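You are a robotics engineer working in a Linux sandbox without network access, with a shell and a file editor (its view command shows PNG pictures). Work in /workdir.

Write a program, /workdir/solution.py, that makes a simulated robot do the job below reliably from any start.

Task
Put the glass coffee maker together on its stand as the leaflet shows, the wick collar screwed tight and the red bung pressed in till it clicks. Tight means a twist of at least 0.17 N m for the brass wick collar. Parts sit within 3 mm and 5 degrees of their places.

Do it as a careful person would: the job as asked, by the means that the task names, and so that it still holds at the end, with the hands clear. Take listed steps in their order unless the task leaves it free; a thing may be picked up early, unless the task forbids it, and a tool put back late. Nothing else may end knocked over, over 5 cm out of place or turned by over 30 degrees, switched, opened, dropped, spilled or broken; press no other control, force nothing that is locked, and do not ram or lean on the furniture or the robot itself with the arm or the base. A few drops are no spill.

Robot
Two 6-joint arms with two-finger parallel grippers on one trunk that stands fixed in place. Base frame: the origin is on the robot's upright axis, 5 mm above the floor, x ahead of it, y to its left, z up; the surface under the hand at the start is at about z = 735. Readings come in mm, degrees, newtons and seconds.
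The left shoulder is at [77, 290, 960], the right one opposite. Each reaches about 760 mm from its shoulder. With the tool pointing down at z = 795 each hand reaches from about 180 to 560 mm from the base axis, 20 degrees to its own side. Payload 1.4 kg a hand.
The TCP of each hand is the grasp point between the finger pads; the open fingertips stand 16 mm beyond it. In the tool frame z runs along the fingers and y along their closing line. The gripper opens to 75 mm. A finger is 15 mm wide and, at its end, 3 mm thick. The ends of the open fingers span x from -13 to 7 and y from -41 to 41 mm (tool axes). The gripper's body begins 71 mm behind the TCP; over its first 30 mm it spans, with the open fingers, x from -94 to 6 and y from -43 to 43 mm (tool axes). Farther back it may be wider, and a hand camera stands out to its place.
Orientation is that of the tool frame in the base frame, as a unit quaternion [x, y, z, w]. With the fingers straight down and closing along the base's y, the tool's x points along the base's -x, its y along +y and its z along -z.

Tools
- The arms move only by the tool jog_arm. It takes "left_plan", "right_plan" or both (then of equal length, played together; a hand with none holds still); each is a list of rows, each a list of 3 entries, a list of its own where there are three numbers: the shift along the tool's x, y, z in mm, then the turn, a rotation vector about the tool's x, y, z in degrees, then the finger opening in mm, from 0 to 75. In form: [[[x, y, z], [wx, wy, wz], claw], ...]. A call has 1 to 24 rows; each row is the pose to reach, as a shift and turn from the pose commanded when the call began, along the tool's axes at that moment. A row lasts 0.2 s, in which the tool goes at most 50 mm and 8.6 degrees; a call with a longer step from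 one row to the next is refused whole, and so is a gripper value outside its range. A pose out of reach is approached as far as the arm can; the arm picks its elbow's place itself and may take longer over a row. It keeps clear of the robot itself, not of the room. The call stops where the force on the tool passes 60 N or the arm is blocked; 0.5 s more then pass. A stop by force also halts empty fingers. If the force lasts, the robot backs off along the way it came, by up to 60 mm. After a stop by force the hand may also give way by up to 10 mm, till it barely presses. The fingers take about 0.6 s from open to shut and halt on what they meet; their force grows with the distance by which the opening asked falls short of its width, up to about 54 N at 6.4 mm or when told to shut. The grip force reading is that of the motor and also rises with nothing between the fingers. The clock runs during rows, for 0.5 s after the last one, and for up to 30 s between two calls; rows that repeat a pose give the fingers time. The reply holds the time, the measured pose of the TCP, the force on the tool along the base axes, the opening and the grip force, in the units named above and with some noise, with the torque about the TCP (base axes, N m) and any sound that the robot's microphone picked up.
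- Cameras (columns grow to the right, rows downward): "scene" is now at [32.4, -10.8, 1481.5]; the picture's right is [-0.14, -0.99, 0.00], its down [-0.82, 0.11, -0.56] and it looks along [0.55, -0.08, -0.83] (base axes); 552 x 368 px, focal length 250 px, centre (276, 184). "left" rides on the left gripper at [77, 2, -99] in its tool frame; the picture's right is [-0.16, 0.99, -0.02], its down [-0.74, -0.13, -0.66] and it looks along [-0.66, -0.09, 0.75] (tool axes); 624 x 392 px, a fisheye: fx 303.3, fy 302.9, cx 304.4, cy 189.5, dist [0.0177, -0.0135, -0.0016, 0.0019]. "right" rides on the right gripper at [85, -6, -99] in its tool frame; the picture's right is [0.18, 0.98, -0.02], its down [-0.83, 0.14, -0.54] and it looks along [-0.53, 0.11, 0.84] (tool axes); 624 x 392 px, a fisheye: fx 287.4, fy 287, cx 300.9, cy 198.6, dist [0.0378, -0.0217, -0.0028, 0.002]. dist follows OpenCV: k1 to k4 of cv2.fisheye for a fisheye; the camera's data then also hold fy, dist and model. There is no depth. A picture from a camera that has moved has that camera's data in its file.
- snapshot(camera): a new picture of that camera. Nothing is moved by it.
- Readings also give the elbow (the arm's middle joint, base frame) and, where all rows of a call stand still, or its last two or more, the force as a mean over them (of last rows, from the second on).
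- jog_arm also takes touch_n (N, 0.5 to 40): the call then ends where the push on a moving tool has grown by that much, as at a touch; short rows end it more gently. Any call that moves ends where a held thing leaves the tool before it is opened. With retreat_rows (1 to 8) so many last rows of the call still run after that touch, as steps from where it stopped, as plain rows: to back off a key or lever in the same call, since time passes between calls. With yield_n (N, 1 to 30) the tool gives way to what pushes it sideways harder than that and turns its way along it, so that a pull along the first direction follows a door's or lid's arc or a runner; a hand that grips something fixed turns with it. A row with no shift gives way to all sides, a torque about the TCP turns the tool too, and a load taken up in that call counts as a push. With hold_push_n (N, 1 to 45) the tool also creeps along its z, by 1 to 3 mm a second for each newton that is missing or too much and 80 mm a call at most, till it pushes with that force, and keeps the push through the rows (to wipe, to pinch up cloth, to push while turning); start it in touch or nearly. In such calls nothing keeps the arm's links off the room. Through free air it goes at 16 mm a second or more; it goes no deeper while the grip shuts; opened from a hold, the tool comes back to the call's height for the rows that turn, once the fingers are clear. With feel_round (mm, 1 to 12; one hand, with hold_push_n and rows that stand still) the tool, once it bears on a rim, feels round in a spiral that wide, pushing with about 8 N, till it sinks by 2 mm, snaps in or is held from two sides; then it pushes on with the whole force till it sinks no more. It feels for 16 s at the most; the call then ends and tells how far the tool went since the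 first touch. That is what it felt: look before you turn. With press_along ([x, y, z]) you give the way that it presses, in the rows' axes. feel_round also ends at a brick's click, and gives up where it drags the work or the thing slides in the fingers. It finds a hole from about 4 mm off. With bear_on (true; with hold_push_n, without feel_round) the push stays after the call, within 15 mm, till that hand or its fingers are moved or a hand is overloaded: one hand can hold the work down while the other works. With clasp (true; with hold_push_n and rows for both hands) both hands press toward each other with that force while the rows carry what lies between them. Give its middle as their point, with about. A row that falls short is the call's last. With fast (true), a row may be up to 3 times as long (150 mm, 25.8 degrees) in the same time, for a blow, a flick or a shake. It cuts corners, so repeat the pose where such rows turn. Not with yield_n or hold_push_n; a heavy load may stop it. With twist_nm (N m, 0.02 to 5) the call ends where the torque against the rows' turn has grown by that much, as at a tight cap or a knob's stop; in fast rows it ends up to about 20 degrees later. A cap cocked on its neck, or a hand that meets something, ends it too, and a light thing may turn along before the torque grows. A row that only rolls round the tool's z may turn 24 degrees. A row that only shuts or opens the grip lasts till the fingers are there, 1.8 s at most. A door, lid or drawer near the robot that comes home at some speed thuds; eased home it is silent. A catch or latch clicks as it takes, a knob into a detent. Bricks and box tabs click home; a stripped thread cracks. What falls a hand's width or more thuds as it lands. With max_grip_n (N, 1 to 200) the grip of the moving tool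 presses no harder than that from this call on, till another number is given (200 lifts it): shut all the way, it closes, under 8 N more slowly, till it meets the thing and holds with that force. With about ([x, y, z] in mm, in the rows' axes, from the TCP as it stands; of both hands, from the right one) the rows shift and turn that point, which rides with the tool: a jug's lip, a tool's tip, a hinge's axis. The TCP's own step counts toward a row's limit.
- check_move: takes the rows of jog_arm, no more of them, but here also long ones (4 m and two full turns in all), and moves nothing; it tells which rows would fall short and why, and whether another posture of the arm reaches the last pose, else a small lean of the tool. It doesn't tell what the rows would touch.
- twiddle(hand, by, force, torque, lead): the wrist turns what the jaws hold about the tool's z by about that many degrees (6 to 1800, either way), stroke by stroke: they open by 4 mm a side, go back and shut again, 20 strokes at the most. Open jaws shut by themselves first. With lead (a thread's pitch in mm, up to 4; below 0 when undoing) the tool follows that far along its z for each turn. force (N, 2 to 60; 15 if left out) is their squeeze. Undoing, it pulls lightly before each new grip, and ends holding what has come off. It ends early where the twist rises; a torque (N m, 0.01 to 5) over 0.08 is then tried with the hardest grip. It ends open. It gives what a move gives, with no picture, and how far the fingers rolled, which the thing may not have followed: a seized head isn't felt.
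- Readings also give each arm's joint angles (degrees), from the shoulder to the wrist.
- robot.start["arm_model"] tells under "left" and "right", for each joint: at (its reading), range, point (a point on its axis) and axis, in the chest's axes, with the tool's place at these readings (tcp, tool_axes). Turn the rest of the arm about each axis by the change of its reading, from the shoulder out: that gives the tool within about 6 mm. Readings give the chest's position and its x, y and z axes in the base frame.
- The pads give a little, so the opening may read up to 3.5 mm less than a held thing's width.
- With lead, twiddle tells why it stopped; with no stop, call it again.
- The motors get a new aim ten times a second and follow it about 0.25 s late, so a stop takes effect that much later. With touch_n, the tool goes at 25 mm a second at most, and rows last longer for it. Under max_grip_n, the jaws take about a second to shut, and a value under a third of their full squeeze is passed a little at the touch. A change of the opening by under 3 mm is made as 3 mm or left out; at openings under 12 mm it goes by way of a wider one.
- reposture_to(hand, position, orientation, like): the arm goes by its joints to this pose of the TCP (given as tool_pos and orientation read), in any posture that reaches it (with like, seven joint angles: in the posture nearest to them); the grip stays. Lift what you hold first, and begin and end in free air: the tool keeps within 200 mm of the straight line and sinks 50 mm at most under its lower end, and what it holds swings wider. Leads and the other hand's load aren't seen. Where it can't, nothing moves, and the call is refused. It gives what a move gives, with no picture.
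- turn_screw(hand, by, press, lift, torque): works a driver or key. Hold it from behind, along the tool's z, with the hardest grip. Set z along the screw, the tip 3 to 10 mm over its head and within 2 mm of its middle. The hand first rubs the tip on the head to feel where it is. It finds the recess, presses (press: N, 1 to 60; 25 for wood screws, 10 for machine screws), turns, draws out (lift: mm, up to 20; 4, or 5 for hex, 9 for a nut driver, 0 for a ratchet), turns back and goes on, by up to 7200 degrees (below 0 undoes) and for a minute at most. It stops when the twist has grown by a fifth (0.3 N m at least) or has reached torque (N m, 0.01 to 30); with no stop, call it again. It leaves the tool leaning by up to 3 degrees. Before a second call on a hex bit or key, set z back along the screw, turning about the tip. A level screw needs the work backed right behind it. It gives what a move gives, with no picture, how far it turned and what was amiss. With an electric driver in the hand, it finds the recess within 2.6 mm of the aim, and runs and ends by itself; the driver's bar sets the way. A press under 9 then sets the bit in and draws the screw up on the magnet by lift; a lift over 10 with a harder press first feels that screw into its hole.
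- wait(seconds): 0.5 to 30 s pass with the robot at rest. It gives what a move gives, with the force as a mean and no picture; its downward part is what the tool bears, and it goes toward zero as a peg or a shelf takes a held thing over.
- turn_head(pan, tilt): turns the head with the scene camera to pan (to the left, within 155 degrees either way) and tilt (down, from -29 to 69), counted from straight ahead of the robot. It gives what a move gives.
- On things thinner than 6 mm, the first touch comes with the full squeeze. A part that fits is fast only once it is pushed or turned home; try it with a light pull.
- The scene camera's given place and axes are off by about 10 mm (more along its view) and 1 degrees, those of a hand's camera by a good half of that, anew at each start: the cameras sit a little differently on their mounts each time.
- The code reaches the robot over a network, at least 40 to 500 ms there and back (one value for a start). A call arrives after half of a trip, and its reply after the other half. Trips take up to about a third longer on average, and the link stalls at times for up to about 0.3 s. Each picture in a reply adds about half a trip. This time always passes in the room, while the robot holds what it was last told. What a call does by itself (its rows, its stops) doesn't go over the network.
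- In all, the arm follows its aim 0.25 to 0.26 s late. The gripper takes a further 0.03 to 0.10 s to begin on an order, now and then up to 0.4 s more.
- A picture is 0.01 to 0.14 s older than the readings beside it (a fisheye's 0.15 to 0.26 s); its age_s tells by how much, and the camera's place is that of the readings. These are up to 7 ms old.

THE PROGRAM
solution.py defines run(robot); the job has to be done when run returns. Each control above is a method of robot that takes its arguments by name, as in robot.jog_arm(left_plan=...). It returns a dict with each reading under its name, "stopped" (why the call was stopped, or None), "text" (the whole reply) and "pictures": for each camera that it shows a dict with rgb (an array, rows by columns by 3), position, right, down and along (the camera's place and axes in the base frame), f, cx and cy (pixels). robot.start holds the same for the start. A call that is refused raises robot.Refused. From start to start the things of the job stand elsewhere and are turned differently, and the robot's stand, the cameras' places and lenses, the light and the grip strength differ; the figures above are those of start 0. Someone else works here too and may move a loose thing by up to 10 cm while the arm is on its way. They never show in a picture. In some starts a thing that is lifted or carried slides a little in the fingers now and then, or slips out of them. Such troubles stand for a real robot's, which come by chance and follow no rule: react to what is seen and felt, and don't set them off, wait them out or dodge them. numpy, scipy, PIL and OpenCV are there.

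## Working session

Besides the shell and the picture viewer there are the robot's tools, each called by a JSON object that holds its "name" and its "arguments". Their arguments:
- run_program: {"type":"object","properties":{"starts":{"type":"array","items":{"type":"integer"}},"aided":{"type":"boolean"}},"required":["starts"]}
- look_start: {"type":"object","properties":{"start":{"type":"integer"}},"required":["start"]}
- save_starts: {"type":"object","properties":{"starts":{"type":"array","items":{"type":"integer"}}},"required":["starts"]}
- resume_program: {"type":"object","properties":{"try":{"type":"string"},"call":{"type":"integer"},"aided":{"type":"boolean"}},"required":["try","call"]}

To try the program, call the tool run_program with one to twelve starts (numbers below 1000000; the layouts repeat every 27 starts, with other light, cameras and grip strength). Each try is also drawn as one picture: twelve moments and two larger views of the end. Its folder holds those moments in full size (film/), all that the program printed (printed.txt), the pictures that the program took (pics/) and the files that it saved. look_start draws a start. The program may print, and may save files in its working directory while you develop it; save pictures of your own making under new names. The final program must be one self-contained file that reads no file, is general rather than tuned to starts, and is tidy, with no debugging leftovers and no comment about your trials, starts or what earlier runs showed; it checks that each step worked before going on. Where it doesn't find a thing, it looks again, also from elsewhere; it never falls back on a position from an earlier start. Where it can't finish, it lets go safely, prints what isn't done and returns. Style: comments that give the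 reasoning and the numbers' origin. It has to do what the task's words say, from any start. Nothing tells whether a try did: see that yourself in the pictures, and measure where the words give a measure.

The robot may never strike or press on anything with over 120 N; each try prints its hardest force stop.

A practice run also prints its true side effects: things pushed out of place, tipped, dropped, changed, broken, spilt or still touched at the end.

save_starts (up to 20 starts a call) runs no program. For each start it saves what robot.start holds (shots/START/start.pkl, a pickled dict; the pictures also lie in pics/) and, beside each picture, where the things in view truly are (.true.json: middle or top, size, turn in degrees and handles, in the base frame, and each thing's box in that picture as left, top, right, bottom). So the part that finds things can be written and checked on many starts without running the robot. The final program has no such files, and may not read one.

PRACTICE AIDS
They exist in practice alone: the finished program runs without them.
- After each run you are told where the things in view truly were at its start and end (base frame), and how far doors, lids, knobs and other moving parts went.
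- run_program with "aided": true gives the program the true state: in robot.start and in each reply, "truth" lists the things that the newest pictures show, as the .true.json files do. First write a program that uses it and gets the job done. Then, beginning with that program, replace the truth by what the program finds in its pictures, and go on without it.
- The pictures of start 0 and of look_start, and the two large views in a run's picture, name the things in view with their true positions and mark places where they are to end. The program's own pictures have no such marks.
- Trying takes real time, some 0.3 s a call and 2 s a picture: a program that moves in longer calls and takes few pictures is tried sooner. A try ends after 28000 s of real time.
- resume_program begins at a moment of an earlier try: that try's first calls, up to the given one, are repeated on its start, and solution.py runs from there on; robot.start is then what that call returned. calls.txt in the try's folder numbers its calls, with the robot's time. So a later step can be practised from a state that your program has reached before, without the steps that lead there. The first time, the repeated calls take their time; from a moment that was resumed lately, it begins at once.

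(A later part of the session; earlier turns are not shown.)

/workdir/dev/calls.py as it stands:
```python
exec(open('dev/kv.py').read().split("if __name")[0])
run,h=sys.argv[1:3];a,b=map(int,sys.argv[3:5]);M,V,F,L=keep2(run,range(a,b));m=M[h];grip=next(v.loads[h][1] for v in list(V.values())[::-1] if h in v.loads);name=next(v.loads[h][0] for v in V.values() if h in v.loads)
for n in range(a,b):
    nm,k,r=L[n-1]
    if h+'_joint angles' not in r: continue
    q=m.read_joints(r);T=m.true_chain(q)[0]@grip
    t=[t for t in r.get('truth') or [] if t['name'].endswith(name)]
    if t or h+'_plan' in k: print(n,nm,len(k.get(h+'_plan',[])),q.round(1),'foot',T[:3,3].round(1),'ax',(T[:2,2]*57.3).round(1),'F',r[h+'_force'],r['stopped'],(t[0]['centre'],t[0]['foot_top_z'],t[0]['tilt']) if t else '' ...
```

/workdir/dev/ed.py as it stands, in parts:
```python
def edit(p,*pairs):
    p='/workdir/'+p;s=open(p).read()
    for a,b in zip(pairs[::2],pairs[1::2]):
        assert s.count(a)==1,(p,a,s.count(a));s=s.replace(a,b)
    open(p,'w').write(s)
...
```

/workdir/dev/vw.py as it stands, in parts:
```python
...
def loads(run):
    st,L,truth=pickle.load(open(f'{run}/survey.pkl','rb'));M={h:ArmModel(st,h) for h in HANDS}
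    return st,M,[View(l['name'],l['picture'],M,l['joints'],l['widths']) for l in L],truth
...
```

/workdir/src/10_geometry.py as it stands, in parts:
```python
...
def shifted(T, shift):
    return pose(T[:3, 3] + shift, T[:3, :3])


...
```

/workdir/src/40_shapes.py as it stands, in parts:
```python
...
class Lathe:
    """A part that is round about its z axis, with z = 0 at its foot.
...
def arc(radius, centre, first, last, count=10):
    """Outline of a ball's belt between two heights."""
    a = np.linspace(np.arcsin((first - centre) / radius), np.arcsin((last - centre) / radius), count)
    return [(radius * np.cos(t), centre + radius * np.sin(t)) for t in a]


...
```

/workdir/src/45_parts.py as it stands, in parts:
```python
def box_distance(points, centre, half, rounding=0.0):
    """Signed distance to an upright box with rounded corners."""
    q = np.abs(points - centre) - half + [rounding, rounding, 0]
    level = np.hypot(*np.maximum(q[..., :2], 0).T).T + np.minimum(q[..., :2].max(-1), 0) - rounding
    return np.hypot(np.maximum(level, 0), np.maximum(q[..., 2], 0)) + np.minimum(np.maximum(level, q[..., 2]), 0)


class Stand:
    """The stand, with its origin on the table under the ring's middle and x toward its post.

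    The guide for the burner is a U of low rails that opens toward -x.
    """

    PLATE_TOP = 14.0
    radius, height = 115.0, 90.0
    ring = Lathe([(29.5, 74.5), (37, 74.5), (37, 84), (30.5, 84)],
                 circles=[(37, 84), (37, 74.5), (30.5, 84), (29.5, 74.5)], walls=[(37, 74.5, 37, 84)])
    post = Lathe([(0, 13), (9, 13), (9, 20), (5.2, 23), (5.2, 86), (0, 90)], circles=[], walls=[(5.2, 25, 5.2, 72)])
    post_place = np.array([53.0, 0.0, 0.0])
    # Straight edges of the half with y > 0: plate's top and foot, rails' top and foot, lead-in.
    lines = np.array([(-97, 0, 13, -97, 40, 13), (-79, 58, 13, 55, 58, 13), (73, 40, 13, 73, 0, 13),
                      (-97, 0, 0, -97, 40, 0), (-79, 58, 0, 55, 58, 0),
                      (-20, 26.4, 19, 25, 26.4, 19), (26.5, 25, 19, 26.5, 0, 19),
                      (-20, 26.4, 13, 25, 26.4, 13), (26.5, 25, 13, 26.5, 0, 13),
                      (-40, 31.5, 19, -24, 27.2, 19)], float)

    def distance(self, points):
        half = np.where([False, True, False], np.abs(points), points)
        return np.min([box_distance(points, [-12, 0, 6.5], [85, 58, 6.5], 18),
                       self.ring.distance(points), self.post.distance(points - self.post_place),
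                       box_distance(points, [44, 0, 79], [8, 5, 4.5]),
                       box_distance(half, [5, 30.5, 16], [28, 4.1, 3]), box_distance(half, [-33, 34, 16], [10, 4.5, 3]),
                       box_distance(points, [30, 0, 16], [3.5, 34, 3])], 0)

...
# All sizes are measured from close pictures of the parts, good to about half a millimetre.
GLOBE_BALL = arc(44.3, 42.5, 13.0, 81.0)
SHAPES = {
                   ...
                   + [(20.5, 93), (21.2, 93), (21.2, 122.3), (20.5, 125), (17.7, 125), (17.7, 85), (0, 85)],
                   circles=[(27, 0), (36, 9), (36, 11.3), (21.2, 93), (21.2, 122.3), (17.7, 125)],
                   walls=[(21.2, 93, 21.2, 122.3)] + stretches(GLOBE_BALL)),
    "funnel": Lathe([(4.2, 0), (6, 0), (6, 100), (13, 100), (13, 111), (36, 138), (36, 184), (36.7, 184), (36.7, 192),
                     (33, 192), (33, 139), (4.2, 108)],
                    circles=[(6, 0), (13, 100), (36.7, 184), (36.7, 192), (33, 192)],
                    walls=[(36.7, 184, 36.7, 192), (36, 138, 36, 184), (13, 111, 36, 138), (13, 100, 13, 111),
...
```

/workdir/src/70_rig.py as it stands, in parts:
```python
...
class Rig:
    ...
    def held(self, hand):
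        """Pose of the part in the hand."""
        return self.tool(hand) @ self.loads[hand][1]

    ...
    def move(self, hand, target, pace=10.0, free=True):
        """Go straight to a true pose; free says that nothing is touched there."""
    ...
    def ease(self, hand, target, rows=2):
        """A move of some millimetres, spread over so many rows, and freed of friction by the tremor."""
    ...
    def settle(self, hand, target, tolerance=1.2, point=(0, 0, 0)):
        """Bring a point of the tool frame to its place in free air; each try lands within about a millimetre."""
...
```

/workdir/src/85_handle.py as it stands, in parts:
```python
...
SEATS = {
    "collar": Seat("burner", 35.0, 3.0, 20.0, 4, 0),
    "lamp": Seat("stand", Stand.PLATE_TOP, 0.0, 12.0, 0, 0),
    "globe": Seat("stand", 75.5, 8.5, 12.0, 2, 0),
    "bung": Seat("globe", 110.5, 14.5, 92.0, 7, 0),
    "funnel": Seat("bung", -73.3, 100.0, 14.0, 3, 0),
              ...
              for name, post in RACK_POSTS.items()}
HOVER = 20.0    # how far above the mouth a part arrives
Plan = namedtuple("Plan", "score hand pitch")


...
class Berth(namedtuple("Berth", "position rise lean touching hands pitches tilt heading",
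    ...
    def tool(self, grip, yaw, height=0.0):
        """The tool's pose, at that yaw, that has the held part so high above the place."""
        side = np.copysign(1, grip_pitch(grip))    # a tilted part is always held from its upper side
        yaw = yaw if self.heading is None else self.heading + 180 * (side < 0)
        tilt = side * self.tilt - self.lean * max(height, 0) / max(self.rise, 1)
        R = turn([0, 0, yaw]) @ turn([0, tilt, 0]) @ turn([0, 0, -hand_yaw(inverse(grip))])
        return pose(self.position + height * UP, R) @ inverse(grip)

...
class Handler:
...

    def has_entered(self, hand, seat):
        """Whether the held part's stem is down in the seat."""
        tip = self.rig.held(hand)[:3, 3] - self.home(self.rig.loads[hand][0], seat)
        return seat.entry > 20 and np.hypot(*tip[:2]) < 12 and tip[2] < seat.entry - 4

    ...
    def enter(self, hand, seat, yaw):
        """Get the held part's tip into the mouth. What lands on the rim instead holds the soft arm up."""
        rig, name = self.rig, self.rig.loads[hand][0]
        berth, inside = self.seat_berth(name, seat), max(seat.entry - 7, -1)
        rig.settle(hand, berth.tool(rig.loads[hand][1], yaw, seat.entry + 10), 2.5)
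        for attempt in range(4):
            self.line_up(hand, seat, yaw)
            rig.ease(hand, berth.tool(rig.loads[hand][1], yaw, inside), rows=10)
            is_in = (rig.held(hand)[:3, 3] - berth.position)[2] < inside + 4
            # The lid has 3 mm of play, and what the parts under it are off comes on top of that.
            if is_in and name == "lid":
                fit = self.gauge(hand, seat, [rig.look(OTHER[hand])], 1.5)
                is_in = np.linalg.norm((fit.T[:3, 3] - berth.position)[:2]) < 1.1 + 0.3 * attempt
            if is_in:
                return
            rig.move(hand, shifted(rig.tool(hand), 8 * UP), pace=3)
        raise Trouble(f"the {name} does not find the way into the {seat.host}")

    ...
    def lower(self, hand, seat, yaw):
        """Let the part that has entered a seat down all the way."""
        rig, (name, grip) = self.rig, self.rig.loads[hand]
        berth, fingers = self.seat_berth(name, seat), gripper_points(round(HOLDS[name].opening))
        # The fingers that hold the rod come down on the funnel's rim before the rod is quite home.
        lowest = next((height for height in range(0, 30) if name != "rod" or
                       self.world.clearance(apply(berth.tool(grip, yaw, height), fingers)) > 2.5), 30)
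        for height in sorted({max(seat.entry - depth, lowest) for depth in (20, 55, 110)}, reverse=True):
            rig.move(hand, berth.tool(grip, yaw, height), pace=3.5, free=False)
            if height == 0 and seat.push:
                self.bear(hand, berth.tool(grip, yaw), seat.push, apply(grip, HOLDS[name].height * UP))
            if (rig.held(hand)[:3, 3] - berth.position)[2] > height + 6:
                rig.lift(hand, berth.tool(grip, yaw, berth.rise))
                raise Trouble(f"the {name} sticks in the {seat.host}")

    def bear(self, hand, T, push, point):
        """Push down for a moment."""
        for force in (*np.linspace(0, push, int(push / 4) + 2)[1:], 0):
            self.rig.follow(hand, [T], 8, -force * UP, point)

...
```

```bash
cd /workdir && cp -r src src_v9 && python3 - <<'EOF'
exec(open('dev/ed.py').read())
edit('src/45_parts.py',
'''    ring = Lathe([(29.5, 74.5), (37, 74.5), (37, 84), (30.5, 84)],
                 circles=[(37, 84), (37, 74.5), (30.5, 84), (29.5, 74.5)], walls=[(37, 74.5, 37, 84)])
    post = Lathe([(0, 13), (9, 13), (9, 20), (5.2, 23), (5.2, 86), (0, 90)], circles=[], walls=[(5.2, 25, 5.2, 72)])
    post_place = np.array([53.0, 0.0, 0.0])''',
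'''    ring = Lathe([(29.5, 74.5), (36.8, 74.5), (36.8, 84), (30.5, 84)],
                 circles=[(36.8, 84), (36.8, 74.5), (30.5, 84), (29.5, 74.5)], walls=[(36.8, 74.5, 36.8, 84)])
    post = Lathe([(0, 13), (9, 13), (9, 20), (5.3, 23), (5.3, 86), (0, 90)], circles=[], walls=[(5.3, 25, 5.3, 72)])
    post_place = np.array([55.5, 0.0, 0.0])''',
'(73, 40, 13, 73, 0, 13)','(72.6, 40, 13, 72.6, 0, 13)',
'box_distance(points, [44, 0, 79], [8, 5, 4.5])','box_distance(points, [45, 0, 79], [9, 5, 4.5])',
'GLOBE_BALL = arc(44.3,','GLOBE_BALL = arc(44.8,',
'''circles=[(27, 0), (36, 9), (36, 11.3),''','''circles=[(27, 0), (36, 11.3),''',
'''(33, 192), (33, 139), (4.2, 108)]''','''(34.6, 192), (33, 184), (33, 139), (4.2, 108)]''',
'''(36.7, 192), (33, 192)],''','''(36.7, 192), (34.6, 192)],''')
edit('src/85_handle.py',
'''HOVER = 20.0    # how far above the mouth a part arrives
''','''HOVER = 20.0    # how far above the mouth a part arrives
LEDGE = 24.5    # how far above its place the rod is when its tip is level with the top of the funnel's stem
''',
'''    def has_entered(self, hand, seat):''','''    def height_over(self, hand, berth):
        return (self.rig.held(hand)[:3, 3] - berth.position)[2]

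    def has_entered(self, hand, seat):''',
'''is_in = (rig.held(hand)[:3, 3] - berth.position)[2] < inside + 4''','''is_in = self.height_over(hand, berth) < inside + 4''',
'''            rig.move(hand, berth.tool(grip, yaw, height), pace=3.5, free=False)
''','''            if seat is SEATS["rod"] and height < LEDGE < self.height_over(hand, berth):
                self.find_stem(hand, berth, yaw, max(height, LEDGE - 7))
            rig.move(hand, berth.tool(grip, yaw, height), pace=3.5, free=False)
''',
'''            if (rig.held(hand)[:3, 3] - berth.position)[2] > height + 6:''','''            if self.height_over(hand, berth) > height + 6:''',
'''    def bear(self, hand, T, push, point):''','''    def find_stem(self, hand, berth, yaw, inside):
        """The funnel's stem opens in a flat ledge. A rod's tip that lands on that is tried a little to each side."""
        rig, grip = self.rig, self.rig.loads[hand][1]
        for aside in np.array([(0, 0, 0), (2.5, 0, 0), (-2.5, 0, 0), (0, 2.5, 0), (0, -2.5, 0), (0, 0, 0)]):
            rig.settle(hand, shifted(berth.tool(grip, yaw, LEDGE + 7), aside), 0.8, grip[:3, 3])
            rig.ease(hand, shifted(berth.tool(grip, yaw, inside), aside), rows=10)
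            if self.height_over(hand, berth) < inside + 3.5:
                return

    def bear(self, hand, T, push, point):''')
EOF
awk 'length>120' src/*.py; python3 dev/met.py stand 330 | tail -17 | head -8;  python3 dev/met.py globe 300 | tail -15 | head -9
```

```text
2 share 0.809
ring circle 36.8,84                                          [-0.04 -0.09] n 12696 share 0.66
ring circle 36.8,74.5                                        [-0.12 -0.15] n 7128 share 0.86
ring circle 30.5,84                                          [0.09 0.13] n 9724 share 0.57
ring circle 29.5,74.5                                        [-0.05 -0.02] n 1383 share 0.85
ring wall [36.8 74.5 36.8 84. ]                              [-0.13] n 1066 share 0.79
post wall [ 5.3 25.   5.3 72. ]                              [ 0.02 -0.   -0.11] n 4016 share 0.85
line [-97.   0.  13. -97.  40.  13.]                         [-0.17  0.25] n 4228 share 0.98
globe circle 27,0                                            [-0.17 -0.1 ] n 2089 share 0.74
globe circle 36,11.3                                         [-0.42 -0.01] n 5145 share 0.81
globe circle 21.2,93                                         [-0.2  -0.07] n 8240 share 0.90
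globe circle 21.2,122.3                                      [-0.23  0.05] n 7131 share 0.82
globe circle 17.7,125                                        [ 0.06 -0.33] n 5166 share 0.51
globe wall [ 21.2  93.   21.2 122.3]                         [-0.01] n 5651 share 0.77
globe wall [33.7 13.  38.8 20.1]                             [0.75] n 850 share 0.37
globe wall [38.8 20.1 42.4 28. ]                             [0.58] n 1057 share 0.63
globe wall [42.4 28.  44.4 36.5]                             [0.19] n 1392 share 0.52
```

```bash
cd /workdir && python3 - <<'EOF'
exec(open('dev/ed.py').read())
edit('src/45_parts.py','''(34.6, 192), (33, 184), (33, 139), (4.2, 108)]''','''(33, 192), (33, 139), (4.2, 108)]''')
EOF
sh dev/mk.sh dev/x17.py; cat dev/x17.py; rm /tmp/met.pkl
```

```text
def run(robot): go(robot)
```

{"name": "run_program", "arguments": {"starts": [68,14,41,42,44,45], "aided": true}}

```text
start 68: the program ran to its end; ended at 1385 s after 734 calls; force stops 0; side effects: none; picture: runs/045_start68/film.png
truly, at the start (base frame, mm): coffee maker stand middle [550.0, 161.0, 794.0], turned -74.0 degrees; copper spirit burner middle [357.0, 49.0, 768.0], turned -58.0 degrees; glass globe middle [364.0, 338.0, 811.0], turned -40.0 degrees; glass funnel middle [765.0, -54.0, 860.0], turned -44.0 degrees; blue filter rod middle [700.0, 9.0, 815.0], turned -44.0 degrees; black funnel lid middle [586.0, -134.0, 766.0], turned -86.0 degrees; brass wick collar middle [365.0, 188.0, 760.0], turned -72.0 degrees; red rubber bung middle [246.0, 295.0, 762.0], turned -22.0 degrees; leaflet middle [465.0, 549.0, 882.0], turned -58.0 degrees
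truly, at the end (base frame, mm): coffee maker stand middle [550.0, 161.0, 794.0], turned -74.0 degrees; copper spirit burner middle [562.0, 165.0, 782.0], turned -136.0 degrees; glass globe middle [562.0, 165.0, 887.0], turned -63.0 degrees; glass funnel middle [562.0, 165.0, 958.0], turned -21.0 degrees; blue filter rod middle [562.0, 164.0, 998.0], turned -51.0 degrees; black funnel lid middle [562.0, 164.0, 1065.0], turned -61.0 degrees; brass wick collar middle [562.0, 165.0, 804.0], turned -169.0 degrees; red rubber bung middle [562.0, 165.0, 949.0], turned -75.0 degrees; leaflet middle [465.0, 549.0, 882.0], turned -58.0 degrees
The wick collar holds a twist of 0.41 N m.
The bung has clicked.
Putting the funnel through the bung: the funnel sticks in the bung
Putting the funnel through the bung: the funnel sticks in the bung

start 14: the program ran to its end; ended at 1601 s after 767 calls; force stops 0; side effects: none; picture: runs/045_start14/film.png
truly, at the start (base frame, mm): coffee maker stand middle [550.0, 161.0, 794.0], turned -74.0 degrees; copper spirit burner middle [357.0, 49.0, 768.0], turned -58.0 degrees; glass globe middle [365.0, 338.0, 811.0], turned -40.0 degrees; glass funnel middle [765.0, -54.0, 860.0], turned -44.0 degrees; blue filter rod middle [700.0, 8.0, 815.0], turned -44.0 degrees; black funnel lid middle [586.0, -134.0, 766.0], turned -86.0 degrees; brass wick collar middle [365.0, 188.0, 760.0], turned -72.0 degrees; red rubber bung middle [246.0, 295.0, 762.0], turned -22.0 degrees; leaflet middle [466.0, 549.0, 882.0], turned -58.0 degrees
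truly, at the end (base frame, mm): coffee maker stand middle [550.0, 161.0, 794.0], turned -74.0 degrees; copper spirit burner middle [562.0, 165.0, 782.0], turned -166.0 degrees; glass globe middle [561.0, 164.0, 887.0], turned -58.0 degrees; glass funnel middle [561.0, 164.0, 958.0], turned -27.0 degrees; blue filter rod middle [562.0, 164.0, 998.0], turned -58.0 degrees; black funnel lid middle [560.0, 164.0, 1065.0], turned -61.0 degrees; brass wick collar middle [562.0, 165.0, 804.0], turned 170.0 degrees; red rubber bung middle [561.0, 164.0, 949.0], turned -57.0 degrees; leaflet middle [466.0, 549.0, 882.0], turned -58.0 degrees
The wick collar holds a twist of 0.58 N m.
The bung has clicked.
Putting the funnel through the bung: the funnel sticks in the bung

start 41: the program ran to its end; ended at 1301 s after 782 calls; force stops 0; side effects: none; picture: runs/045_start41/film.png
truly, at the start (base frame, mm): coffee maker stand middle [550.0, 161.0, 794.0], turned -74.0 degrees; copper spirit burner middle [357.0, 49.0, 768.0], turned -58.0 degrees; glass globe middle [364.0, 338.0, 811.0], turned -40.0 degrees; glass funnel middle [765.0, -54.0, 860.0], turned -44.0 degrees; blue filter rod middle [700.0, 9.0, 815.0], turned -44.0 degrees; black funnel lid middle [586.0, -134.0, 766.0], turned -86.0 degrees; brass wick collar middle [365.0, 188.0, 760.0], turned -72.0 degrees; red rubber bung middle [246.0, 295.0, 762.0], turned -22.0 degrees; leaflet middle [465.0, 549.0, 882.0], turned -58.0 degrees
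truly, at the end (base frame, mm): coffee maker stand middle [550.0, 161.0, 794.0], turned -74.0 degrees; copper spirit burner middle [561.0, 165.0, 782.0], turned -45.0 degrees; glass globe middle [562.0, 165.0, 887.0], turned -60.0 degrees; glass funnel middle [561.0, 165.0, 958.0], turned -21.0 degrees; blue filter rod middle [561.0, 165.0, 998.0], turned -53.0 degrees; black funnel lid middle [561.0, 166.0, 1065.0], turned -62.0 degrees; brass wick collar middle [561.0, 165.0, 804.0], turned -79.0 degrees; red rubber bung middle [562.0, 165.0, 949.0], turned -69.0 degrees; leaflet middle [465.0, 549.0, 882.0], turned -58.0 degrees
Screwing the wick collar tight: the lamp slipped out of the left hand
The wick collar holds a twist of 0.42 N m.
The bung has clicked.
Putting the funnel through the bung: out of the right arm's reach

start 42: the program ran to its end; ended at 1416 s after 643 calls; force stops 0; side effects: none; picture: runs/045_start42/film.png
truly, at the start (base frame, mm): coffee maker stand middle [487.0, -69.0, 788.0], turned -84.0 degrees; copper spirit burner middle [340.0, 78.0, 762.0], turned -86.0 degrees; glass globe middle [564.0, 266.0, 805.0], turned -110.0 degrees; glass funnel middle [554.0, -337.0, 854.0], turned -90.0 degrees; blue filter rod middle [554.0, -247.0, 809.0], turned -90.0 degrees; black funnel lid middle [389.0, -276.0, 760.0], turned -88.0 degrees; brass wick collar middle [491.0, 77.0, 754.0], turned -110.0 degrees; red rubber bung middle [440.0, 165.0, 756.0], turned -121.0 degrees
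truly, at the end (base frame, mm): coffee maker stand middle [487.0, -69.0, 788.0], turned -84.0 degrees; copper spirit burner middle [499.0, -67.0, 776.0], turned 34.0 degrees; glass globe middle [499.0, -68.0, 881.0], turned -146.0 degrees; glass funnel middle [499.0, -69.0, 952.0], turned -54.0 degrees; blue filter rod middle [499.0, -69.0, 991.0], turned -65.0 degrees; black funnel lid middle [498.0, -69.0, 1058.0], turned -71.0 degrees; brass wick collar middle [499.0, -67.0, 798.0], turned -77.0 degrees; red rubber bung middle [499.0, -68.0, 942.0], turned -143.0 degrees
The wick collar holds a twist of 0.47 N m.
The bung has clicked.

start 44: the program ran to its end; ended at 1156 s after 627 calls; force stops 0; side effects: none; picture: runs/045_start44/film.png
truly, at the start (base frame, mm): coffee maker stand middle [518.0, -71.0, 781.0], turned -67.0 degrees; copper spirit burner middle [306.0, 77.0, 755.0], turned -93.0 degrees; glass globe middle [516.0, 175.0, 798.0], turned -126.0 degrees; glass funnel middle [525.0, -349.0, 847.0], turned -91.0 degrees; blue filter rod middle [526.0, -259.0, 802.0], turned -91.0 degrees; black funnel lid middle [369.0, -265.0, 753.0], turned -88.0 degrees; brass wick collar middle [448.0, 117.0, 747.0], turned -119.0 degrees; red rubber bung middle [362.0, 172.0, 749.0], turned -48.0 degrees
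truly, at the end (base frame, mm): coffee maker stand middle [518.0, -71.0, 781.0], turned -67.0 degrees; copper spirit burner middle [530.0, -66.0, 769.0], turned 158.0 degrees; glass globe middle [528.0, -66.0, 874.0], turned -148.0 degrees; glass funnel middle [528.0, -67.0, 945.0], turned -55.0 degrees; blue filter rod middle [528.0, -67.0, 985.0], turned -84.0 degrees; black funnel lid middle [526.0, -67.0, 1051.0], turned -112.0 degrees; brass wick collar middle [530.0, -66.0, 791.0], turned 175.0 degrees; red rubber bung middle [528.0, -66.0, 935.0], turned -78.0 degrees
The wick collar holds a twist of 0.40 N m.
The bung has clicked.

start 45: the program ran to its end; ended at 1201 s after 643 calls; force stops 0; side effects: none; picture: runs/045_start45/film.png
truly, at the start (base frame, mm): coffee maker stand middle [493.0, 23.0, 791.0], turned -56.0 degrees; copper spirit burner middle [345.0, 143.0, 765.0], turned -70.0 degrees; glass globe middle [468.0, 312.0, 808.0], turned -61.0 degrees; glass funnel middle [510.0, -262.0, 857.0], turned -88.0 degrees; blue filter rod middle [506.0, -172.0, 812.0], turned -88.0 degrees; black funnel lid middle [318.0, -183.0, 763.0], turned -86.0 degrees; brass wick collar middle [530.0, 204.0, 757.0], turned -106.0 degrees; red rubber bung middle [277.0, 291.0, 759.0], turned -99.0 degrees; leaflet middle [705.0, 361.0, 879.0], turned -84.0 degrees
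truly, at the end (base frame, mm): coffee maker stand middle [493.0, 23.0, 791.0], turned -56.0 degrees; copper spirit burner middle [503.0, 30.0, 779.0], turned 152.0 degrees; glass globe middle [503.0, 30.0, 884.0], turned -95.0 degrees; glass funnel middle [504.0, 29.0, 955.0], turned -51.0 degrees; blue filter rod middle [504.0, 30.0, 995.0], turned -69.0 degrees; black funnel lid middle [503.0, 29.0, 1061.0], turned -55.0 degrees; brass wick collar middle [503.0, 30.0, 801.0], turned 173.0 degrees; red rubber bung middle [503.0, 30.0, 945.0], turned -129.0 degrees
The wick collar holds a twist of 0.41 N m.
The bung has clicked.
Putting the funnel through the bung: the funnel does not sit right
```

```bash
cd /workdir && for r in 045_start68 045_start14 045_start41; do echo "=== $r"; grep -c "ease in globe" runs/$r/dbg.txt; grep "ease in rod" runs/$r/dbg.txt; awk '/mark step6/,/mark step7/' runs/$r/dbg.txt | grep -v "fit \|lift F\|truth [slcr]" | cut -c1-170 | head -70; done
```

```text
=== 045_start68
1
   ease in rod [-0.4 -0.3  1.3] | true [548.0, 168.0] foot 1042.0 tilt 18
   ease in rod [ 0.3 -0.7  1.3] | true [560.0, 166.0] foot 965.0 tilt 4
== mark step6 call 471
   time 898.9
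471 899s >assemble funnel
471 899s >fetch funnel [558.4 166.2 860.6]
472 904s >pick funnel Plan(score=29.481483357534252, hand='right', pitch=86)
475 913s >review right [757.7 -52.8 909.4]
475 913s >close_on right funnel 19.516763460257657
   closed True 73.1 | true [765.0, -54.0] foot 764.0 tilt 0
495 943s >measure_grip right
   grip None [759.4 -54.3 879.7] lean 0.2 | true [765.0, -55.0] foot 880.0 tilt 1
497 944s >insert right Seat(host='bung', height=-73.3, entry=100.0, mouth=14.0, push=3, lean=0)
497 944s >bring right [558.4 166.2 860.6]
498 949s >measure_grip right
   grip None [515.2 125.  982. ] lean 0.4 | true [521.0, 123.0] foot 982.0 tilt 1
501 953s >measure_grip right
   grip None [557.4 165.2 982.2] lean 0.2 | true [564.0, 163.0] foot 983.0 tilt 1
503 954s >review right [558.4 166.2 860.6]
503 954s >enter right Seat(host='bung', height=-73.3, entry=100.0, mouth=14.0, push=3, lean=0) 43.10152631034655
504 957s >line_up right Seat(host='bung', height=-73.3, entry=100.0, mouth=14.0, push=3, lean=0) 43.10152631034655
504 957s >watch left
   ease in funnel [0.4 0.4 2.5] | true [563.0, 164.0] foot 957.0 tilt 1
523 993s >lower right Seat(host='bung', height=-73.3, entry=100.0, mouth=14.0, push=3, lean=0) 43.10152631034655
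TROUBLE 527 Trouble('the funnel sticks in the bung') lower < insert < assemble < <lambda>
      truth burner  [562.0, 165.0, 782.0] yaw -136.0 tilt 0 [763.0, 801.0]
      truth globe  [561.0, 165.0, 887.0] yaw -63.0 tilt 0 [825.0, 950.0]
      truth funnel  [563.0, 162.0, 1081.0] yaw -21.0 tilt 1 [984.0, 1178.0]
      truth bung  [561.0, 165.0, 949.0] yaw -75.0 tilt 0 [935.0, 962.0]
== mark trouble1 call 527
   time 1000.2
527 1000s >recover the funnel sticks in the bung
527 1000s >measure_grip right
   grip None [557.  161.7 983.3] lean 0.9 | true [563.0, 162.0] foot 984.0 tilt 1
529 1002s >refresh
535 1013s >assemble funnel
535 1013s >fetch funnel [558.4 166.2 860.6]
535 1013s >insert right Seat(host='bung', height=-73.3, entry=100.0, mouth=14.0, push=3, lean=0)
535 1013s >bring right [558.4 166.2 860.6]
537 1021s >measure_grip right
   grip None [513.2 124.7 981.9] lean 0.3 | true [520.0, 124.0] foot 982.0 tilt 1
540 1025s >measure_grip right
   grip None [556.5 165.  979.2] lean 0.6 | true [564.0, 164.0] foot 980.0 tilt 1
542 1026s >review right [558.4 166.2 860.6]
542 1026s >enter right Seat(host='bung', height=-73.3, entry=100.0, mouth=14.0, push=3, lean=0) 43.10152631034655
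543 1029s >line_up right Seat(host='bung', height=-73.3, entry=100.0, mouth=14.0, push=3, lean=0) 43.10152631034655
543 1029s >watch left
   ease in funnel [0.3 1.1 1.8] | true [563.0, 165.0] foot 956.0 tilt 0
561 1063s >lower right Seat(host='bung', height=-73.3, entry=100.0, mouth=14.0, push=3, lean=0) 43.10152631034655
TROUBLE 565 Trouble('the funnel sticks in the bung') lower < insert < assemble < <lambda>
      truth burner  [562.0, 165.0, 782.0] yaw -136.0 tilt 0 [763.0, 801.0]
      truth globe  [561.0, 165.0, 887.0] yaw -63.0 tilt 0 [825.0, 950.0]
      truth funnel  [565.0, 167.0, 1092.0] yaw -21.0 tilt 4 [993.0, 1191.0]
      truth bung  [561.0, 165.0, 949.0] yaw -75.0 tilt 0 [935.0, 962.0]
== mark trouble2 call 565
   time 1070.4
565 1070s >recover the funnel sticks in the bung
565 1070s >measure_grip right
   grip None [560.4 171.  995. ] lean 2.2 | true [565.0, 167.0] foot 994.0 tilt 4
567 1072s >refresh
573 1083s >assemble funnel
573 1083s >fetch funnel [558.4 166.2 860.6]
573 1083s >insert right Seat(host='bung', height=-73.3, entry=100.0, mouth=14.0, push=3, lean=0)
573 1083s >bring right [558.4 166.2 860.6]
575 1091s >measure_grip right
   grip None [513.7 124.5 980.3] lean 0.3 | true [521.0, 122.0] foot 980.0 tilt 2
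578 1095s >measure_grip right
   grip None [559.7 165.1 981.2] lean 0.1 | true [567.0, 164.0] foot 982.0 tilt 2
580 1096s >review right [558.4 166.2 860.6]
580 1096s >enter right Seat(host='bung', height=-73.3, entry=100.0, mouth=14.0, push=3, lean=0) 43.10152631034655
581 1099s >line_up right Seat(host='bung', height=-73.3, entry=100.0, mouth=14.0, push=3, lean=0) 43.10152631034655
581 1099s >watch left
=== 045_start14
1
   ease in rod [-1.  -0.1  0. ] | true [545.0, 166.0] foot 1041.0 tilt 17
   ease in rod [1.9 0.5 1.3] | true [558.0, 163.0] foot 966.0 tilt 4
== mark step6 call 507
   time 1070.8
507 1071s >assemble funnel
507 1071s >fetch funnel [556.4 165.8 860.9]
508 1076s >pick funnel Plan(score=30.079459343132577, hand='right', pitch=86)
   LAG right [1.  2.2 7.1] False []
511 1086s >review right [756.7 -55.7 909.2]
511 1086s >close_on right funnel 19.317136673843606
   LAG right [-0.7  5.1  6.7] False []
   LAG right [1.8 2.7 5.9] False []
   LAG right [1.9 1.1 6.1] False []
   LAG right [1.5 1.  7.2] False []
   closed True 73.1 | true [765.0, -54.0] foot 764.0 tilt 0
534 1128s >measure_grip right
   grip None [760.6 -54.  888.2] lean 0.3 | true [767.0, -54.0] foot 888.0 tilt 1
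536 1130s >insert right Seat(host='bung', height=-73.3, entry=100.0, mouth=14.0, push=3, lean=0)
536 1130s >bring right [556.4 165.8 860.9]
537 1135s >measure_grip right
   grip None [511.9 126.6 978.8] lean 0.1 | true [517.0, 126.0] foot 979.0 tilt 0
540 1140s >measure_grip right
   grip None [559.6 165.  980.6] lean 0.3 | true [564.0, 165.0] foot 981.0 tilt 0
542 1142s >review right [556.4 165.8 860.9]
542 1142s >enter right Seat(host='bung', height=-73.3, entry=100.0, mouth=14.0, push=3, lean=0) 43.17303961545705
544 1147s >line_up right Seat(host='bung', height=-73.3, entry=100.0, mouth=14.0, push=3, lean=0) 43.17303961545705
544 1147s >watch left
   ease in funnel [-0.2  0.3  2. ] | true [562.0, 164.0] foot 956.0 tilt 0
561 1183s >lower right Seat(host='bung', height=-73.3, entry=100.0, mouth=14.0, push=3, lean=0) 43.17303961545705
TROUBLE 567 Trouble('the funnel sticks in the bung') lower < insert < assemble < <lambda>
      truth burner  [562.0, 165.0, 782.0] yaw -166.0 tilt 0 [763.0, 801.0]
      truth globe  [562.0, 164.0, 887.0] yaw -63.0 tilt 0 [825.0, 950.0]
      truth funnel  [562.0, 164.0, 1078.0] yaw -21.0 tilt 0 [982.0, 1175.0]
      truth bung  [562.0, 164.0, 949.0] yaw -61.0 tilt 0 [935.0, 962.0]
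== mark trouble1 call 567
   time 1195.0
567 1195s >recover the funnel sticks in the bung
567 1195s >measure_grip right
   grip None [558.8 165.3 981.7] lean 0.8 | true [562.0, 164.0] foot 982.0 tilt 0
569 1196s >refresh
575 1210s >assemble funnel
575 1210s >fetch funnel [556.4 165.8 860.9]
575 1210s >insert right Seat(host='bung', height=-73.3, entry=100.0, mouth=14.0, push=3, lean=0)
575 1210s >bring right [556.4 165.8 860.9]
577 1218s >measure_grip right
   grip None [514.9 124.3 979.8] lean 0.4 | true [520.0, 124.0] foot 979.0 tilt 1
580 1223s >measure_grip right
   grip None [557.  164.4 979.9] lean 0.5 | true [562.0, 164.0] foot 979.0 tilt 1
582 1224s >review right [556.4 165.8 860.9]
582 1224s >enter right Seat(host='bung', height=-73.3, entry=100.0, mouth=14.0, push=3, lean=0) 43.17303961545705
584 1230s >line_up right Seat(host='bung', height=-73.3, entry=100.0, mouth=14.0, push=3, lean=0) 43.17303961545705
584 1230s >watch left
   ease in funnel [ 1.7 -1.3 -4.2] | true [562.0, 163.0] foot 951.0 tilt 0
601 1266s >lower right Seat(host='bung', height=-73.3, entry=100.0, mouth=14.0, push=3, lean=0) 43.17303961545705
606 1279s >release right
609 1285s >is_home funnel right
   home True | true [561.0, 163.0] foot 862.0 tilt 0
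== mark step7 call 611
=== 045_start41
1
   ease in rod [-0.3 -0.  -0.9] | true [546.0, 168.0] foot 1040.0 tilt 17
   ease in rod [0.5 0.4 0.9] | true [558.0, 166.0] foot 965.0 tilt 3
== mark step6 call 598
   time 987.0
598 987s >assemble funnel
598 987s >fetch funnel [556.7 165.9 861.7]
599 991s >pick funnel Plan(score=29.874420371662566, hand='right', pitch=86)
602 1000s >review right [757.  -53.5 910.2]
602 1000s >close_on right funnel 19.47349669256134
   closed True 73.2 | true [765.0, -53.0] foot 764.0 tilt 0
621 1025s >measure_grip right
   grip None [760.2 -52.3 839.2] lean 1.2 | true [764.0, -53.0] foot 837.0 tilt 1
623 1026s >put_back right
623 1026s >insert right Seat(host='tube', height=15.0, entry=np.float64(99.5), mouth=np.float64(57.25), push=0, lean=0)
623 1026s >lower right Seat(host='tube', height=15.0, entry=np.float64(99.5), mouth=np.float64(57.25), push=0, lean=0) 19.550644462839795
TROUBLE 626 Trouble("out of the right arm's reach") follow < lift < lower < insert < put_back < fetch < assemble < <lambda>
      truth burner  [561.0, 165.0, 782.0] yaw -45.0 tilt 0 [763.0, 801.0]
      truth globe  [562.0, 165.0, 887.0] yaw -60.0 tilt 0 [825.0, 950.0]
      truth funnel  [766.0, -54.0, 954.0] yaw -45.0 tilt 0 [858.0, 1051.0]
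      truth bung  [562.0, 165.0, 949.0] yaw -69.0 tilt 0 [935.0, 962.0]
== mark trouble2 call 626
   time 1033.7
626 1034s >recover out of the right arm's reach
626 1034s >measure_grip right
   grip None [760.8 -52.1 859.8] lean 0.1 | true [766.0, -54.0] foot 858.0 tilt 0
628 1035s >refresh
634 1046s >assemble funnel
634 1046s >fetch funnel [556.7 165.9 861.7]
634 1046s >insert right Seat(host='bung', height=-73.3, entry=100.0, mouth=14.0, push=3, lean=0)
634 1046s >bring right [556.7 165.9 861.7]
636 1053s >measure_grip right
   grip None [518.6 129.3 988.4] lean 2.2 | true [518.0, 120.0] foot 984.0 tilt 0
639 1056s >measure_grip right
   grip None [559.3 166.7 982.5] lean 0.6 | true [560.0, 158.0] foot 977.0 tilt 2
641 1057s >review right [556.7 165.9 861.7]
641 1057s >enter right Seat(host='bung', height=-73.3, entry=100.0, mouth=14.0, push=3, lean=0) 43.17801958725108
642 1059s >line_up right Seat(host='bung', height=-73.3, entry=100.0, mouth=14.0, push=3, lean=0) 43.17801958725108
642 1059s >watch left
   ease in funnel [-0.5 -0.  -2.9] | true [561.0, 166.0] foot 947.0 tilt 0
660 1088s >lower right Seat(host='bung', height=-73.3, entry=100.0, mouth=14.0, push=3, lean=0) 43.17801958725108
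665 1099s >release right
668 1104s >is_home funnel right
670 1105s >watch left
   home True | true [561.0, 165.0] foot 862.0 tilt 0
== mark step7 call 676
```

```bash
cd /workdir && python3 dev/calls.py 045_start68 right 519 528| cut -c1-200; echo; python3 dev/calls.py 045_start68 right 557 566| cut -c1-200; echo; python3 dev/calls.py 045_start14 right 557 568| cut -c1-200; echo; python3 dev/calls.py 045_start41 right 612 627| cut -c1-200; awk '/mark step6/,/mark step7/' runs/045_start45/dbg.txt | sed -n '/>lower/,/TROUBLE/p' | head -50 | cut -c1-170
```

```text
520 wait 0 [42.9 39.6 61.3 -9.1 90.3  1. ] foot [557.5 166.3 965.1] ax [0.1 0.1] F [-0.2, -1.2, -1.6] None ([562.0, 164.0, 1063.0], [966.0, 1159.0], 0)
522 jog_arm 15 [ 42.8  39.3  64.4 -12.6  90.    0.9] foot [559.4 166.3 956.5] ax [-0.4 -0.2] F [-4.4, -3.5, -3.1] None ([563.0, 164.0, 1054.0], [957.0, 1151.0], 1)
523 jog_arm 0 [ 42.8  39.2  64.4 -12.6  90.1   0.9] foot [559.1 166.5 956.8] ax [-0.5 -0.3] F [-0.3, -0.9, -2.4] None ([563.0, 165.0, 1054.0], [957.0, 1151.0], 1)
524 jog_arm 5 [ 43.1  39.2  66.5 -16.6  90.3   1. ] foot [562.4 172.9 956.7] ax [-1.9 -1.7] F [8.3, 7.8, 2.0] None ([565.0, 167.0, 1054.0], [956.0, 1153.0], 3)
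525 jog_arm 5 [ 43.   39.3  65.4 -14.5  90.3   1. ] foot [560.  170.1 955.8] ax [-1.  -0.9] F [-3.3, -3.2, -3.1] None ([563.0, 166.0, 1053.0], [956.0, 1150.0], 2)
526 jog_arm 4 [ 42.9  39.1  64.7 -16.7  90.2   1.1] foot [567.6 176.7 973.4] ax [-3.2 -3.1] F [4.5, 2.6, -0.6] None ([567.0, 169.0, 1070.0], [970.0, 1169.0], 5)
527 jog_arm 6 [42.7 39.6 57.7 -5.9 90.4  0.9] foot [560.4 164.1 983.1] ax [-0.3 -0.1] F [-10.1, -8.4, -5.9] None ([563.0, 162.0, 1081.0], [984.0, 1178.0], 1)

558 wait 0 [42.8 39.3 61.4 -9.2 90.4  1.5] foot [558.8 166.2 967.3] ax [-0.  -0.1] F [1.3, 0.1, -2.3] None ([563.0, 162.0, 1064.0], [967.0, 1160.0], 0)
560 jog_arm 15 [ 42.9  39.6  63.8 -11.9  90.4   1.4] foot [558.9 168.3 955.8] ax [-0.2 -0.1] F [1.3, 0.7, -1.7] None ([563.0, 165.0, 1052.0], [956.0, 1149.0], 0)
561 jog_arm 0 [ 42.9  39.6  63.8 -11.9  90.4   1.4] foot [558.9 168.4 955.7] ax [-0.2 -0.1] F [1.3, 0.3, -0.5] None ([563.0, 165.0, 1052.0], [956.0, 1149.0], 0)
562 jog_arm 5 [ 43.   39.3  66.2 -16.1  90.4   1.4] foot [563.1 172.9 956.1] ax [-1.7 -1.5] F [6.1, 5.3, 3.6] None ([565.0, 167.0, 1053.0], [955.0, 1151.0], 3)
563 jog_arm 4 [ 43.   39.5  64.9 -13.   90.4   1.4] foot [558.8 168.6 952.2] ax [-0.3 -0.2] F [4.4, 4.7, 0.0] None ([562.0, 165.0, 1048.0], [952.0, 1144.0], 0)
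564 jog_arm 4 [ 43.   39.5  65.7 -15.3  90.4   1.4] foot [562.2 172.2 954.1] ax [-1.3 -1.1] F [2.1, 0.9, -1.5] None ([564.0, 167.0, 1050.0], [952.0, 1147.0], 2)
565 jog_arm 5 [ 43.   38.9  59.4 -10.4  90.5   1.4] foot [564.8 175.2 995. ] ax [-2.8 -2.5] F [-7.1, -6.7, -6.3] None ([565.0, 167.0, 1092.0], [993.0, 1191.0], 4)

558 wait 0 [43.2 39.6 61.4 -8.4 90.7  0.4] foot [556.3 165.7 964.8] ax [-0.2  0.1] F [2.0, 2.0, -1.4] None ([562.0, 164.0, 1062.0], [965.0, 1158.0], 1)
560 jog_arm 15 [ 43.   39.3  64.2 -11.2  90.3   1. ] foot [555.5 166.6 955.4] ax [ 0.1 -0.5] F [-2.0, -3.9, -5.7] None ([562.0, 164.0, 1052.0], [956.0, 1149.0], 0)
561 jog_arm 0 [ 43.   39.3  64.2 -11.1  90.3   1. ] foot [555.2 166.7 955.1] ax [ 0.1 -0.5] F [-0.1, -0.9, -1.8] None ([562.0, 164.0, 1052.0], [956.0, 1149.0], 0)
562 jog_arm 5 [ 43.   39.4  66.7 -13.9  90.3   1. ] foot [555.6 166.8 943.8] ax [ 0.  -0.6] F [1.2, 1.0, -0.7] None ([562.0, 164.0, 1041.0], [945.0, 1137.0], 0)
563 jog_arm 10 [ 42.9  40.1  72.9 -21.   90.3   1. ] foot [556.8 165.8 912.5] ax [-0.1 -0.7] F [5.4, 6.6, -0.2] None ([562.0, 164.0, 1009.0], [913.0, 1106.0], 1)
564 jog_arm 4 [ 42.9  40.2  71.9 -19.6  90.2   1. ] foot [556.  165.3 914.6] ax [ 0.2 -0.4] F [-3.8, -3.0, -3.7] None ([562.0, 164.0, 1012.0], [916.0, 1108.0], 0)
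565 jog_arm 5 [ 42.8  39.5  68.3 -15.9  90.2   1.1] foot [557.4 166.4 937.9] ax [-0.2 -0.9] F [1.7, 1.4, -1.9] None ([562.0, 165.0, 1034.0], [938.0, 1131.0], 1)
566 jog_arm 3 [ 42.9  39.4  63.4 -10.2  90.3   1.1] foot [555.4 165.5 956.3] ax [ 0.4 -0.4] F [1.1, 2.4, -1.9] None ([562.0, 164.0, 1053.0], [957.0, 1149.0], 0)
567 jog_arm 4 [42.9 39.9 57.5 -5.2 90.2  1.1] foot [556.4 167.  980.7] ax [ 0.1 -0.7] F [-3.9, -3.6, -4.3] None ([562.0, 164.0, 1078.0], [982.0, 1175.0], 0)

612 jog_arm 2 [ 19.7  68.   55.5 -30.4  90.8   1.2] foot [756.1 -51.8 763.6] ax [0.4 0.5] F [-10.1, -3.7, 1.3] None ([764.0, -53.0, 860.0], [764.0, 956.0], 0)
613 jog_arm 3 [ 19.8  67.9  55.1 -29.7  90.9   1.1] foot [755.7 -52.5 764.3] ax [0.6 0.7] F [-2.8, -0.6, -1.0] None ([764.0, -53.0, 860.0], [764.0, 957.0], 1)
614 jog_arm 3 [ 19.7  67.9  55.3 -30.2  90.7   1.2] foot [756.4 -51.7 765. ] ax [0.3 0.5] F [2.8, 1.4, -1.7] None ([764.0, -53.0, 860.0], [764.0, 956.0], 0)
615 jog_arm 3 [ 19.7  67.6  55.5 -30.9  90.7   1.2] foot [758.8 -51.7 769.4] ax [-0.4  0.2] F [2.3, 1.3, -2.7] None ([765.0, -52.0, 864.0], [768.0, 961.0], 0)
616 jog_arm 4 [ 19.6  64.7  54.4 -29.3  90.8   1.2] foot [767.  -49.2 809.4] ax [-2.7 -0.6] F [13.8, 5.5, 0.4] None ([765.0, -54.0, 860.0], [764.0, 957.0], 1)
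617 jog_arm 5 [ 19.7  63.2  51.6 -20.6  90.8   1.4] foot [753.6 -52.6 816.1] ax [1.4 0.6] F [13.9, 5.5, -3.4] None ([763.0, -54.0, 866.0], [769.0, 963.0], 1)
618 jog_arm 3 [ 19.7  63.1  52.3 -22.5  90.9   1.2] foot [757.3 -52.4 818.3] ax [0.3 0.4] F [-9.2, -3.2, -0.8] None ([764.0, -53.0, 870.0], [773.0, 968.0], 2)
619 jog_arm 5 [ 19.7  62.   50.1 -20.   90.9   1.2] foot [760.  -50.1 840.7] ax [-0.5  0.2] F [-0.7, 0.6, -3.2] None ([765.0, -53.0, 892.0], [795.0, 989.0], 1)
620 jog_arm 4 [ 19.7  60.9  47.6 -15.9  90.9   1.2] foot [758.  -51.2 858.7] ax [-0.1  0.3] F [-4.0, -1.4, -3.4] None ([763.0, -53.0, 910.0], [814.0, 1007.0], 1)
621 jog_arm 5 [ 19.7  60.5  43.8 -12.3  90.8   1. ] foot [760.4 -51.  882.2] ax [-0.8  0.3] F [-0.6, -0.7, -3.1] None ([764.0, -53.0, 933.0], [836.0, 1030.0], 1)
622 wait 0 [ 19.7  60.5  43.7 -12.2  90.8   1. ] foot [760.5 -51.  882.6] ax [-0.8  0.3] F [-0.4, 0.2, -2.8] None ([764.0, -53.0, 934.0], [837.0, 1031.0], 1)
624 jog_arm 3 [19.3 61.8 38.7 -8.4 90.3  1.9] foot [762.6 -50.6 893.1] ax [-0.3 -0.6] F [-2.3, -1.5, -2.2] None ([765.0, -53.0, 945.0], [849.0, 1041.0], 0)
625 jog_arm 3 [19.2 62.5 36.4 -6.3 90.2  2. ] foot [762.  -51.5 894.4] ax [ 0.2 -0.5] F [-10.7, -2.5, -4.9] None ([765.0, -53.0, 946.0], [850.0, 1043.0], 0)
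626 jog_arm 3 [19.4 62.1 36.3 -6.8 90.4  1.7] foot [764.1 -49.5 903.4] ax [-0.9 -0.5] F [-1.0, 0.2, -2.5] None ([766.0, -54.0, 954.0], [858.0, 1051.0], 0)
498 933s >lower right Seat(host='bung', height=-73.3, entry=100.0, mouth=14.0, push=3, lean=0) 36.89185645830488
503 945s >release right
506 950s >is_home funnel right
     fit ^bung    [508] d [ 3.3  0.5 -0.5] rot [-0.  0. -0.] share 0.80 n 131
     fit ^bung    [508] d [ 3.   0.3 -0.4] rot [-0.  0. -0.] share 0.81 n 134
     fit ^bung    [508] d [ 1.8  1.6 -0.5] rot [-0.  0. -0.] share 0.80 n 128
     fit funnel   [508] d [1.7 1.  3. ] rot [ 0.3 -0.5  0. ] share 0.68 n 336
508 952s >watch left
     fit ^bung    [508] d [ 3.3  0.5 -0.5] rot [-0.  0. -0.] share 0.80 n 131
     fit ^bung    [508] d [ 3.   0.3 -0.4] rot [-0.  0. -0.] share 0.81 n 134
     fit ^bung    [508] d [ 1.8  1.6 -0.5] rot [-0.  0. -0.] share 0.80 n 128
     fit ^bung    [511] d [ 0.  -5.2 -0.9] rot [ 0.  0. -0.] share 0.61 n 72
     fit ^bung    [511] d [-0.4 -1.  -0.5] rot [ 0.  0. -0.] share 0.47 n 76
     fit ^bung    [511] d [ 0.1 -1.6 -0.2] rot [ 0.  0. -0.] share 0.52 n 75
     fit ^bung    [515] d [ 1.  -2.5  0.9] rot [-0. -0. -0.] share 0.56 n 50
     fit ^bung    [515] d [-0.3 -1.9  1.2] rot [ 0.  0. -0.] share 0.62 n 72
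     fit ^bung    [515] d [0.2 0.1 0. ] rot [-0. -0. -0.] share 0.54 n 59
     fit funnel   [511, 515, 508] d [-1.8 -2.2  1. ] rot [-0.8  1.  -0. ] share 0.44 n 736
     fit funnel   [515, 508] d [-2.3 -2.5  0.7] rot [-0.5  0.7 -0. ] share 0.51 n 487
515 967s >watch right
     fit ^bung    [508] d [ 3.3  0.5 -0.5] rot [-0.  0. -0.] share 0.80 n 131
     fit ^bung    [508] d [ 3.   0.3 -0.4] rot [-0.  0. -0.] share 0.81 n 134
     fit ^bung    [508] d [ 1.8  1.6 -0.5] rot [-0.  0. -0.] share 0.80 n 128
     fit ^bung    [511] d [ 0.  -5.2 -0.9] rot [ 0.  0. -0.] share 0.61 n 72
     fit ^bung    [511] d [-0.4 -1.  -0.5] rot [ 0.  0. -0.] share 0.47 n 76
     fit ^bung    [511] d [ 0.1 -1.6 -0.2] rot [ 0.  0. -0.] share 0.52 n 75
     fit ^bung    [515] d [ 1.  -2.5  0.9] rot [-0. -0. -0.] share 0.56 n 50
     fit ^bung    [515] d [-0.3 -1.9  1.2] rot [ 0.  0. -0.] share 0.62 n 72
     fit ^bung    [515] d [0.2 0.1 0. ] rot [-0. -0. -0.] share 0.54 n 59
     fit ^bung    [518] d [ 4.6  0.6 -1. ] rot [-0. -0. -0.] share 0.75 n 84
     fit ^bung    [518] d [ 3.7 -0.1 -0.7] rot [-0.  0. -0.] share 0.76 n 83
     fit ^bung    [518] d [ 2.1  2.  -0.9] rot [-0.  0.  0.] share 0.77 n 88
     fit ^bung    [521] d [ 1.4  0.1 -0.4] rot [0. 0. 0.] share 0.60 n 100
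     fit ^bung    [521] d [ 1.4  0.1 -0.4] rot [ 0.  0. -0.] share 0.55 n 92
     fit ^bung    [521] d [-0.   0.2 -0. ] rot [0. 0. 0.] share 0.61 n 102
     fit funnel   [511, 515, 521, 518, 508] d [-1.7 -2.1  1. ] rot [-0.7  1.  -0. ] share 0.45 n 1279
     fit funnel   [515, 521, 518, 508] d [-1.  -1.1  1.4] rot [-0.1  0.4  0. ] share 0.46 n 1027
   home False | true [504.0, 29.0] foot 859.0 tilt 0
TROUBLE 521 Trouble('the funnel does not sit right') assemble < <lambda>
```

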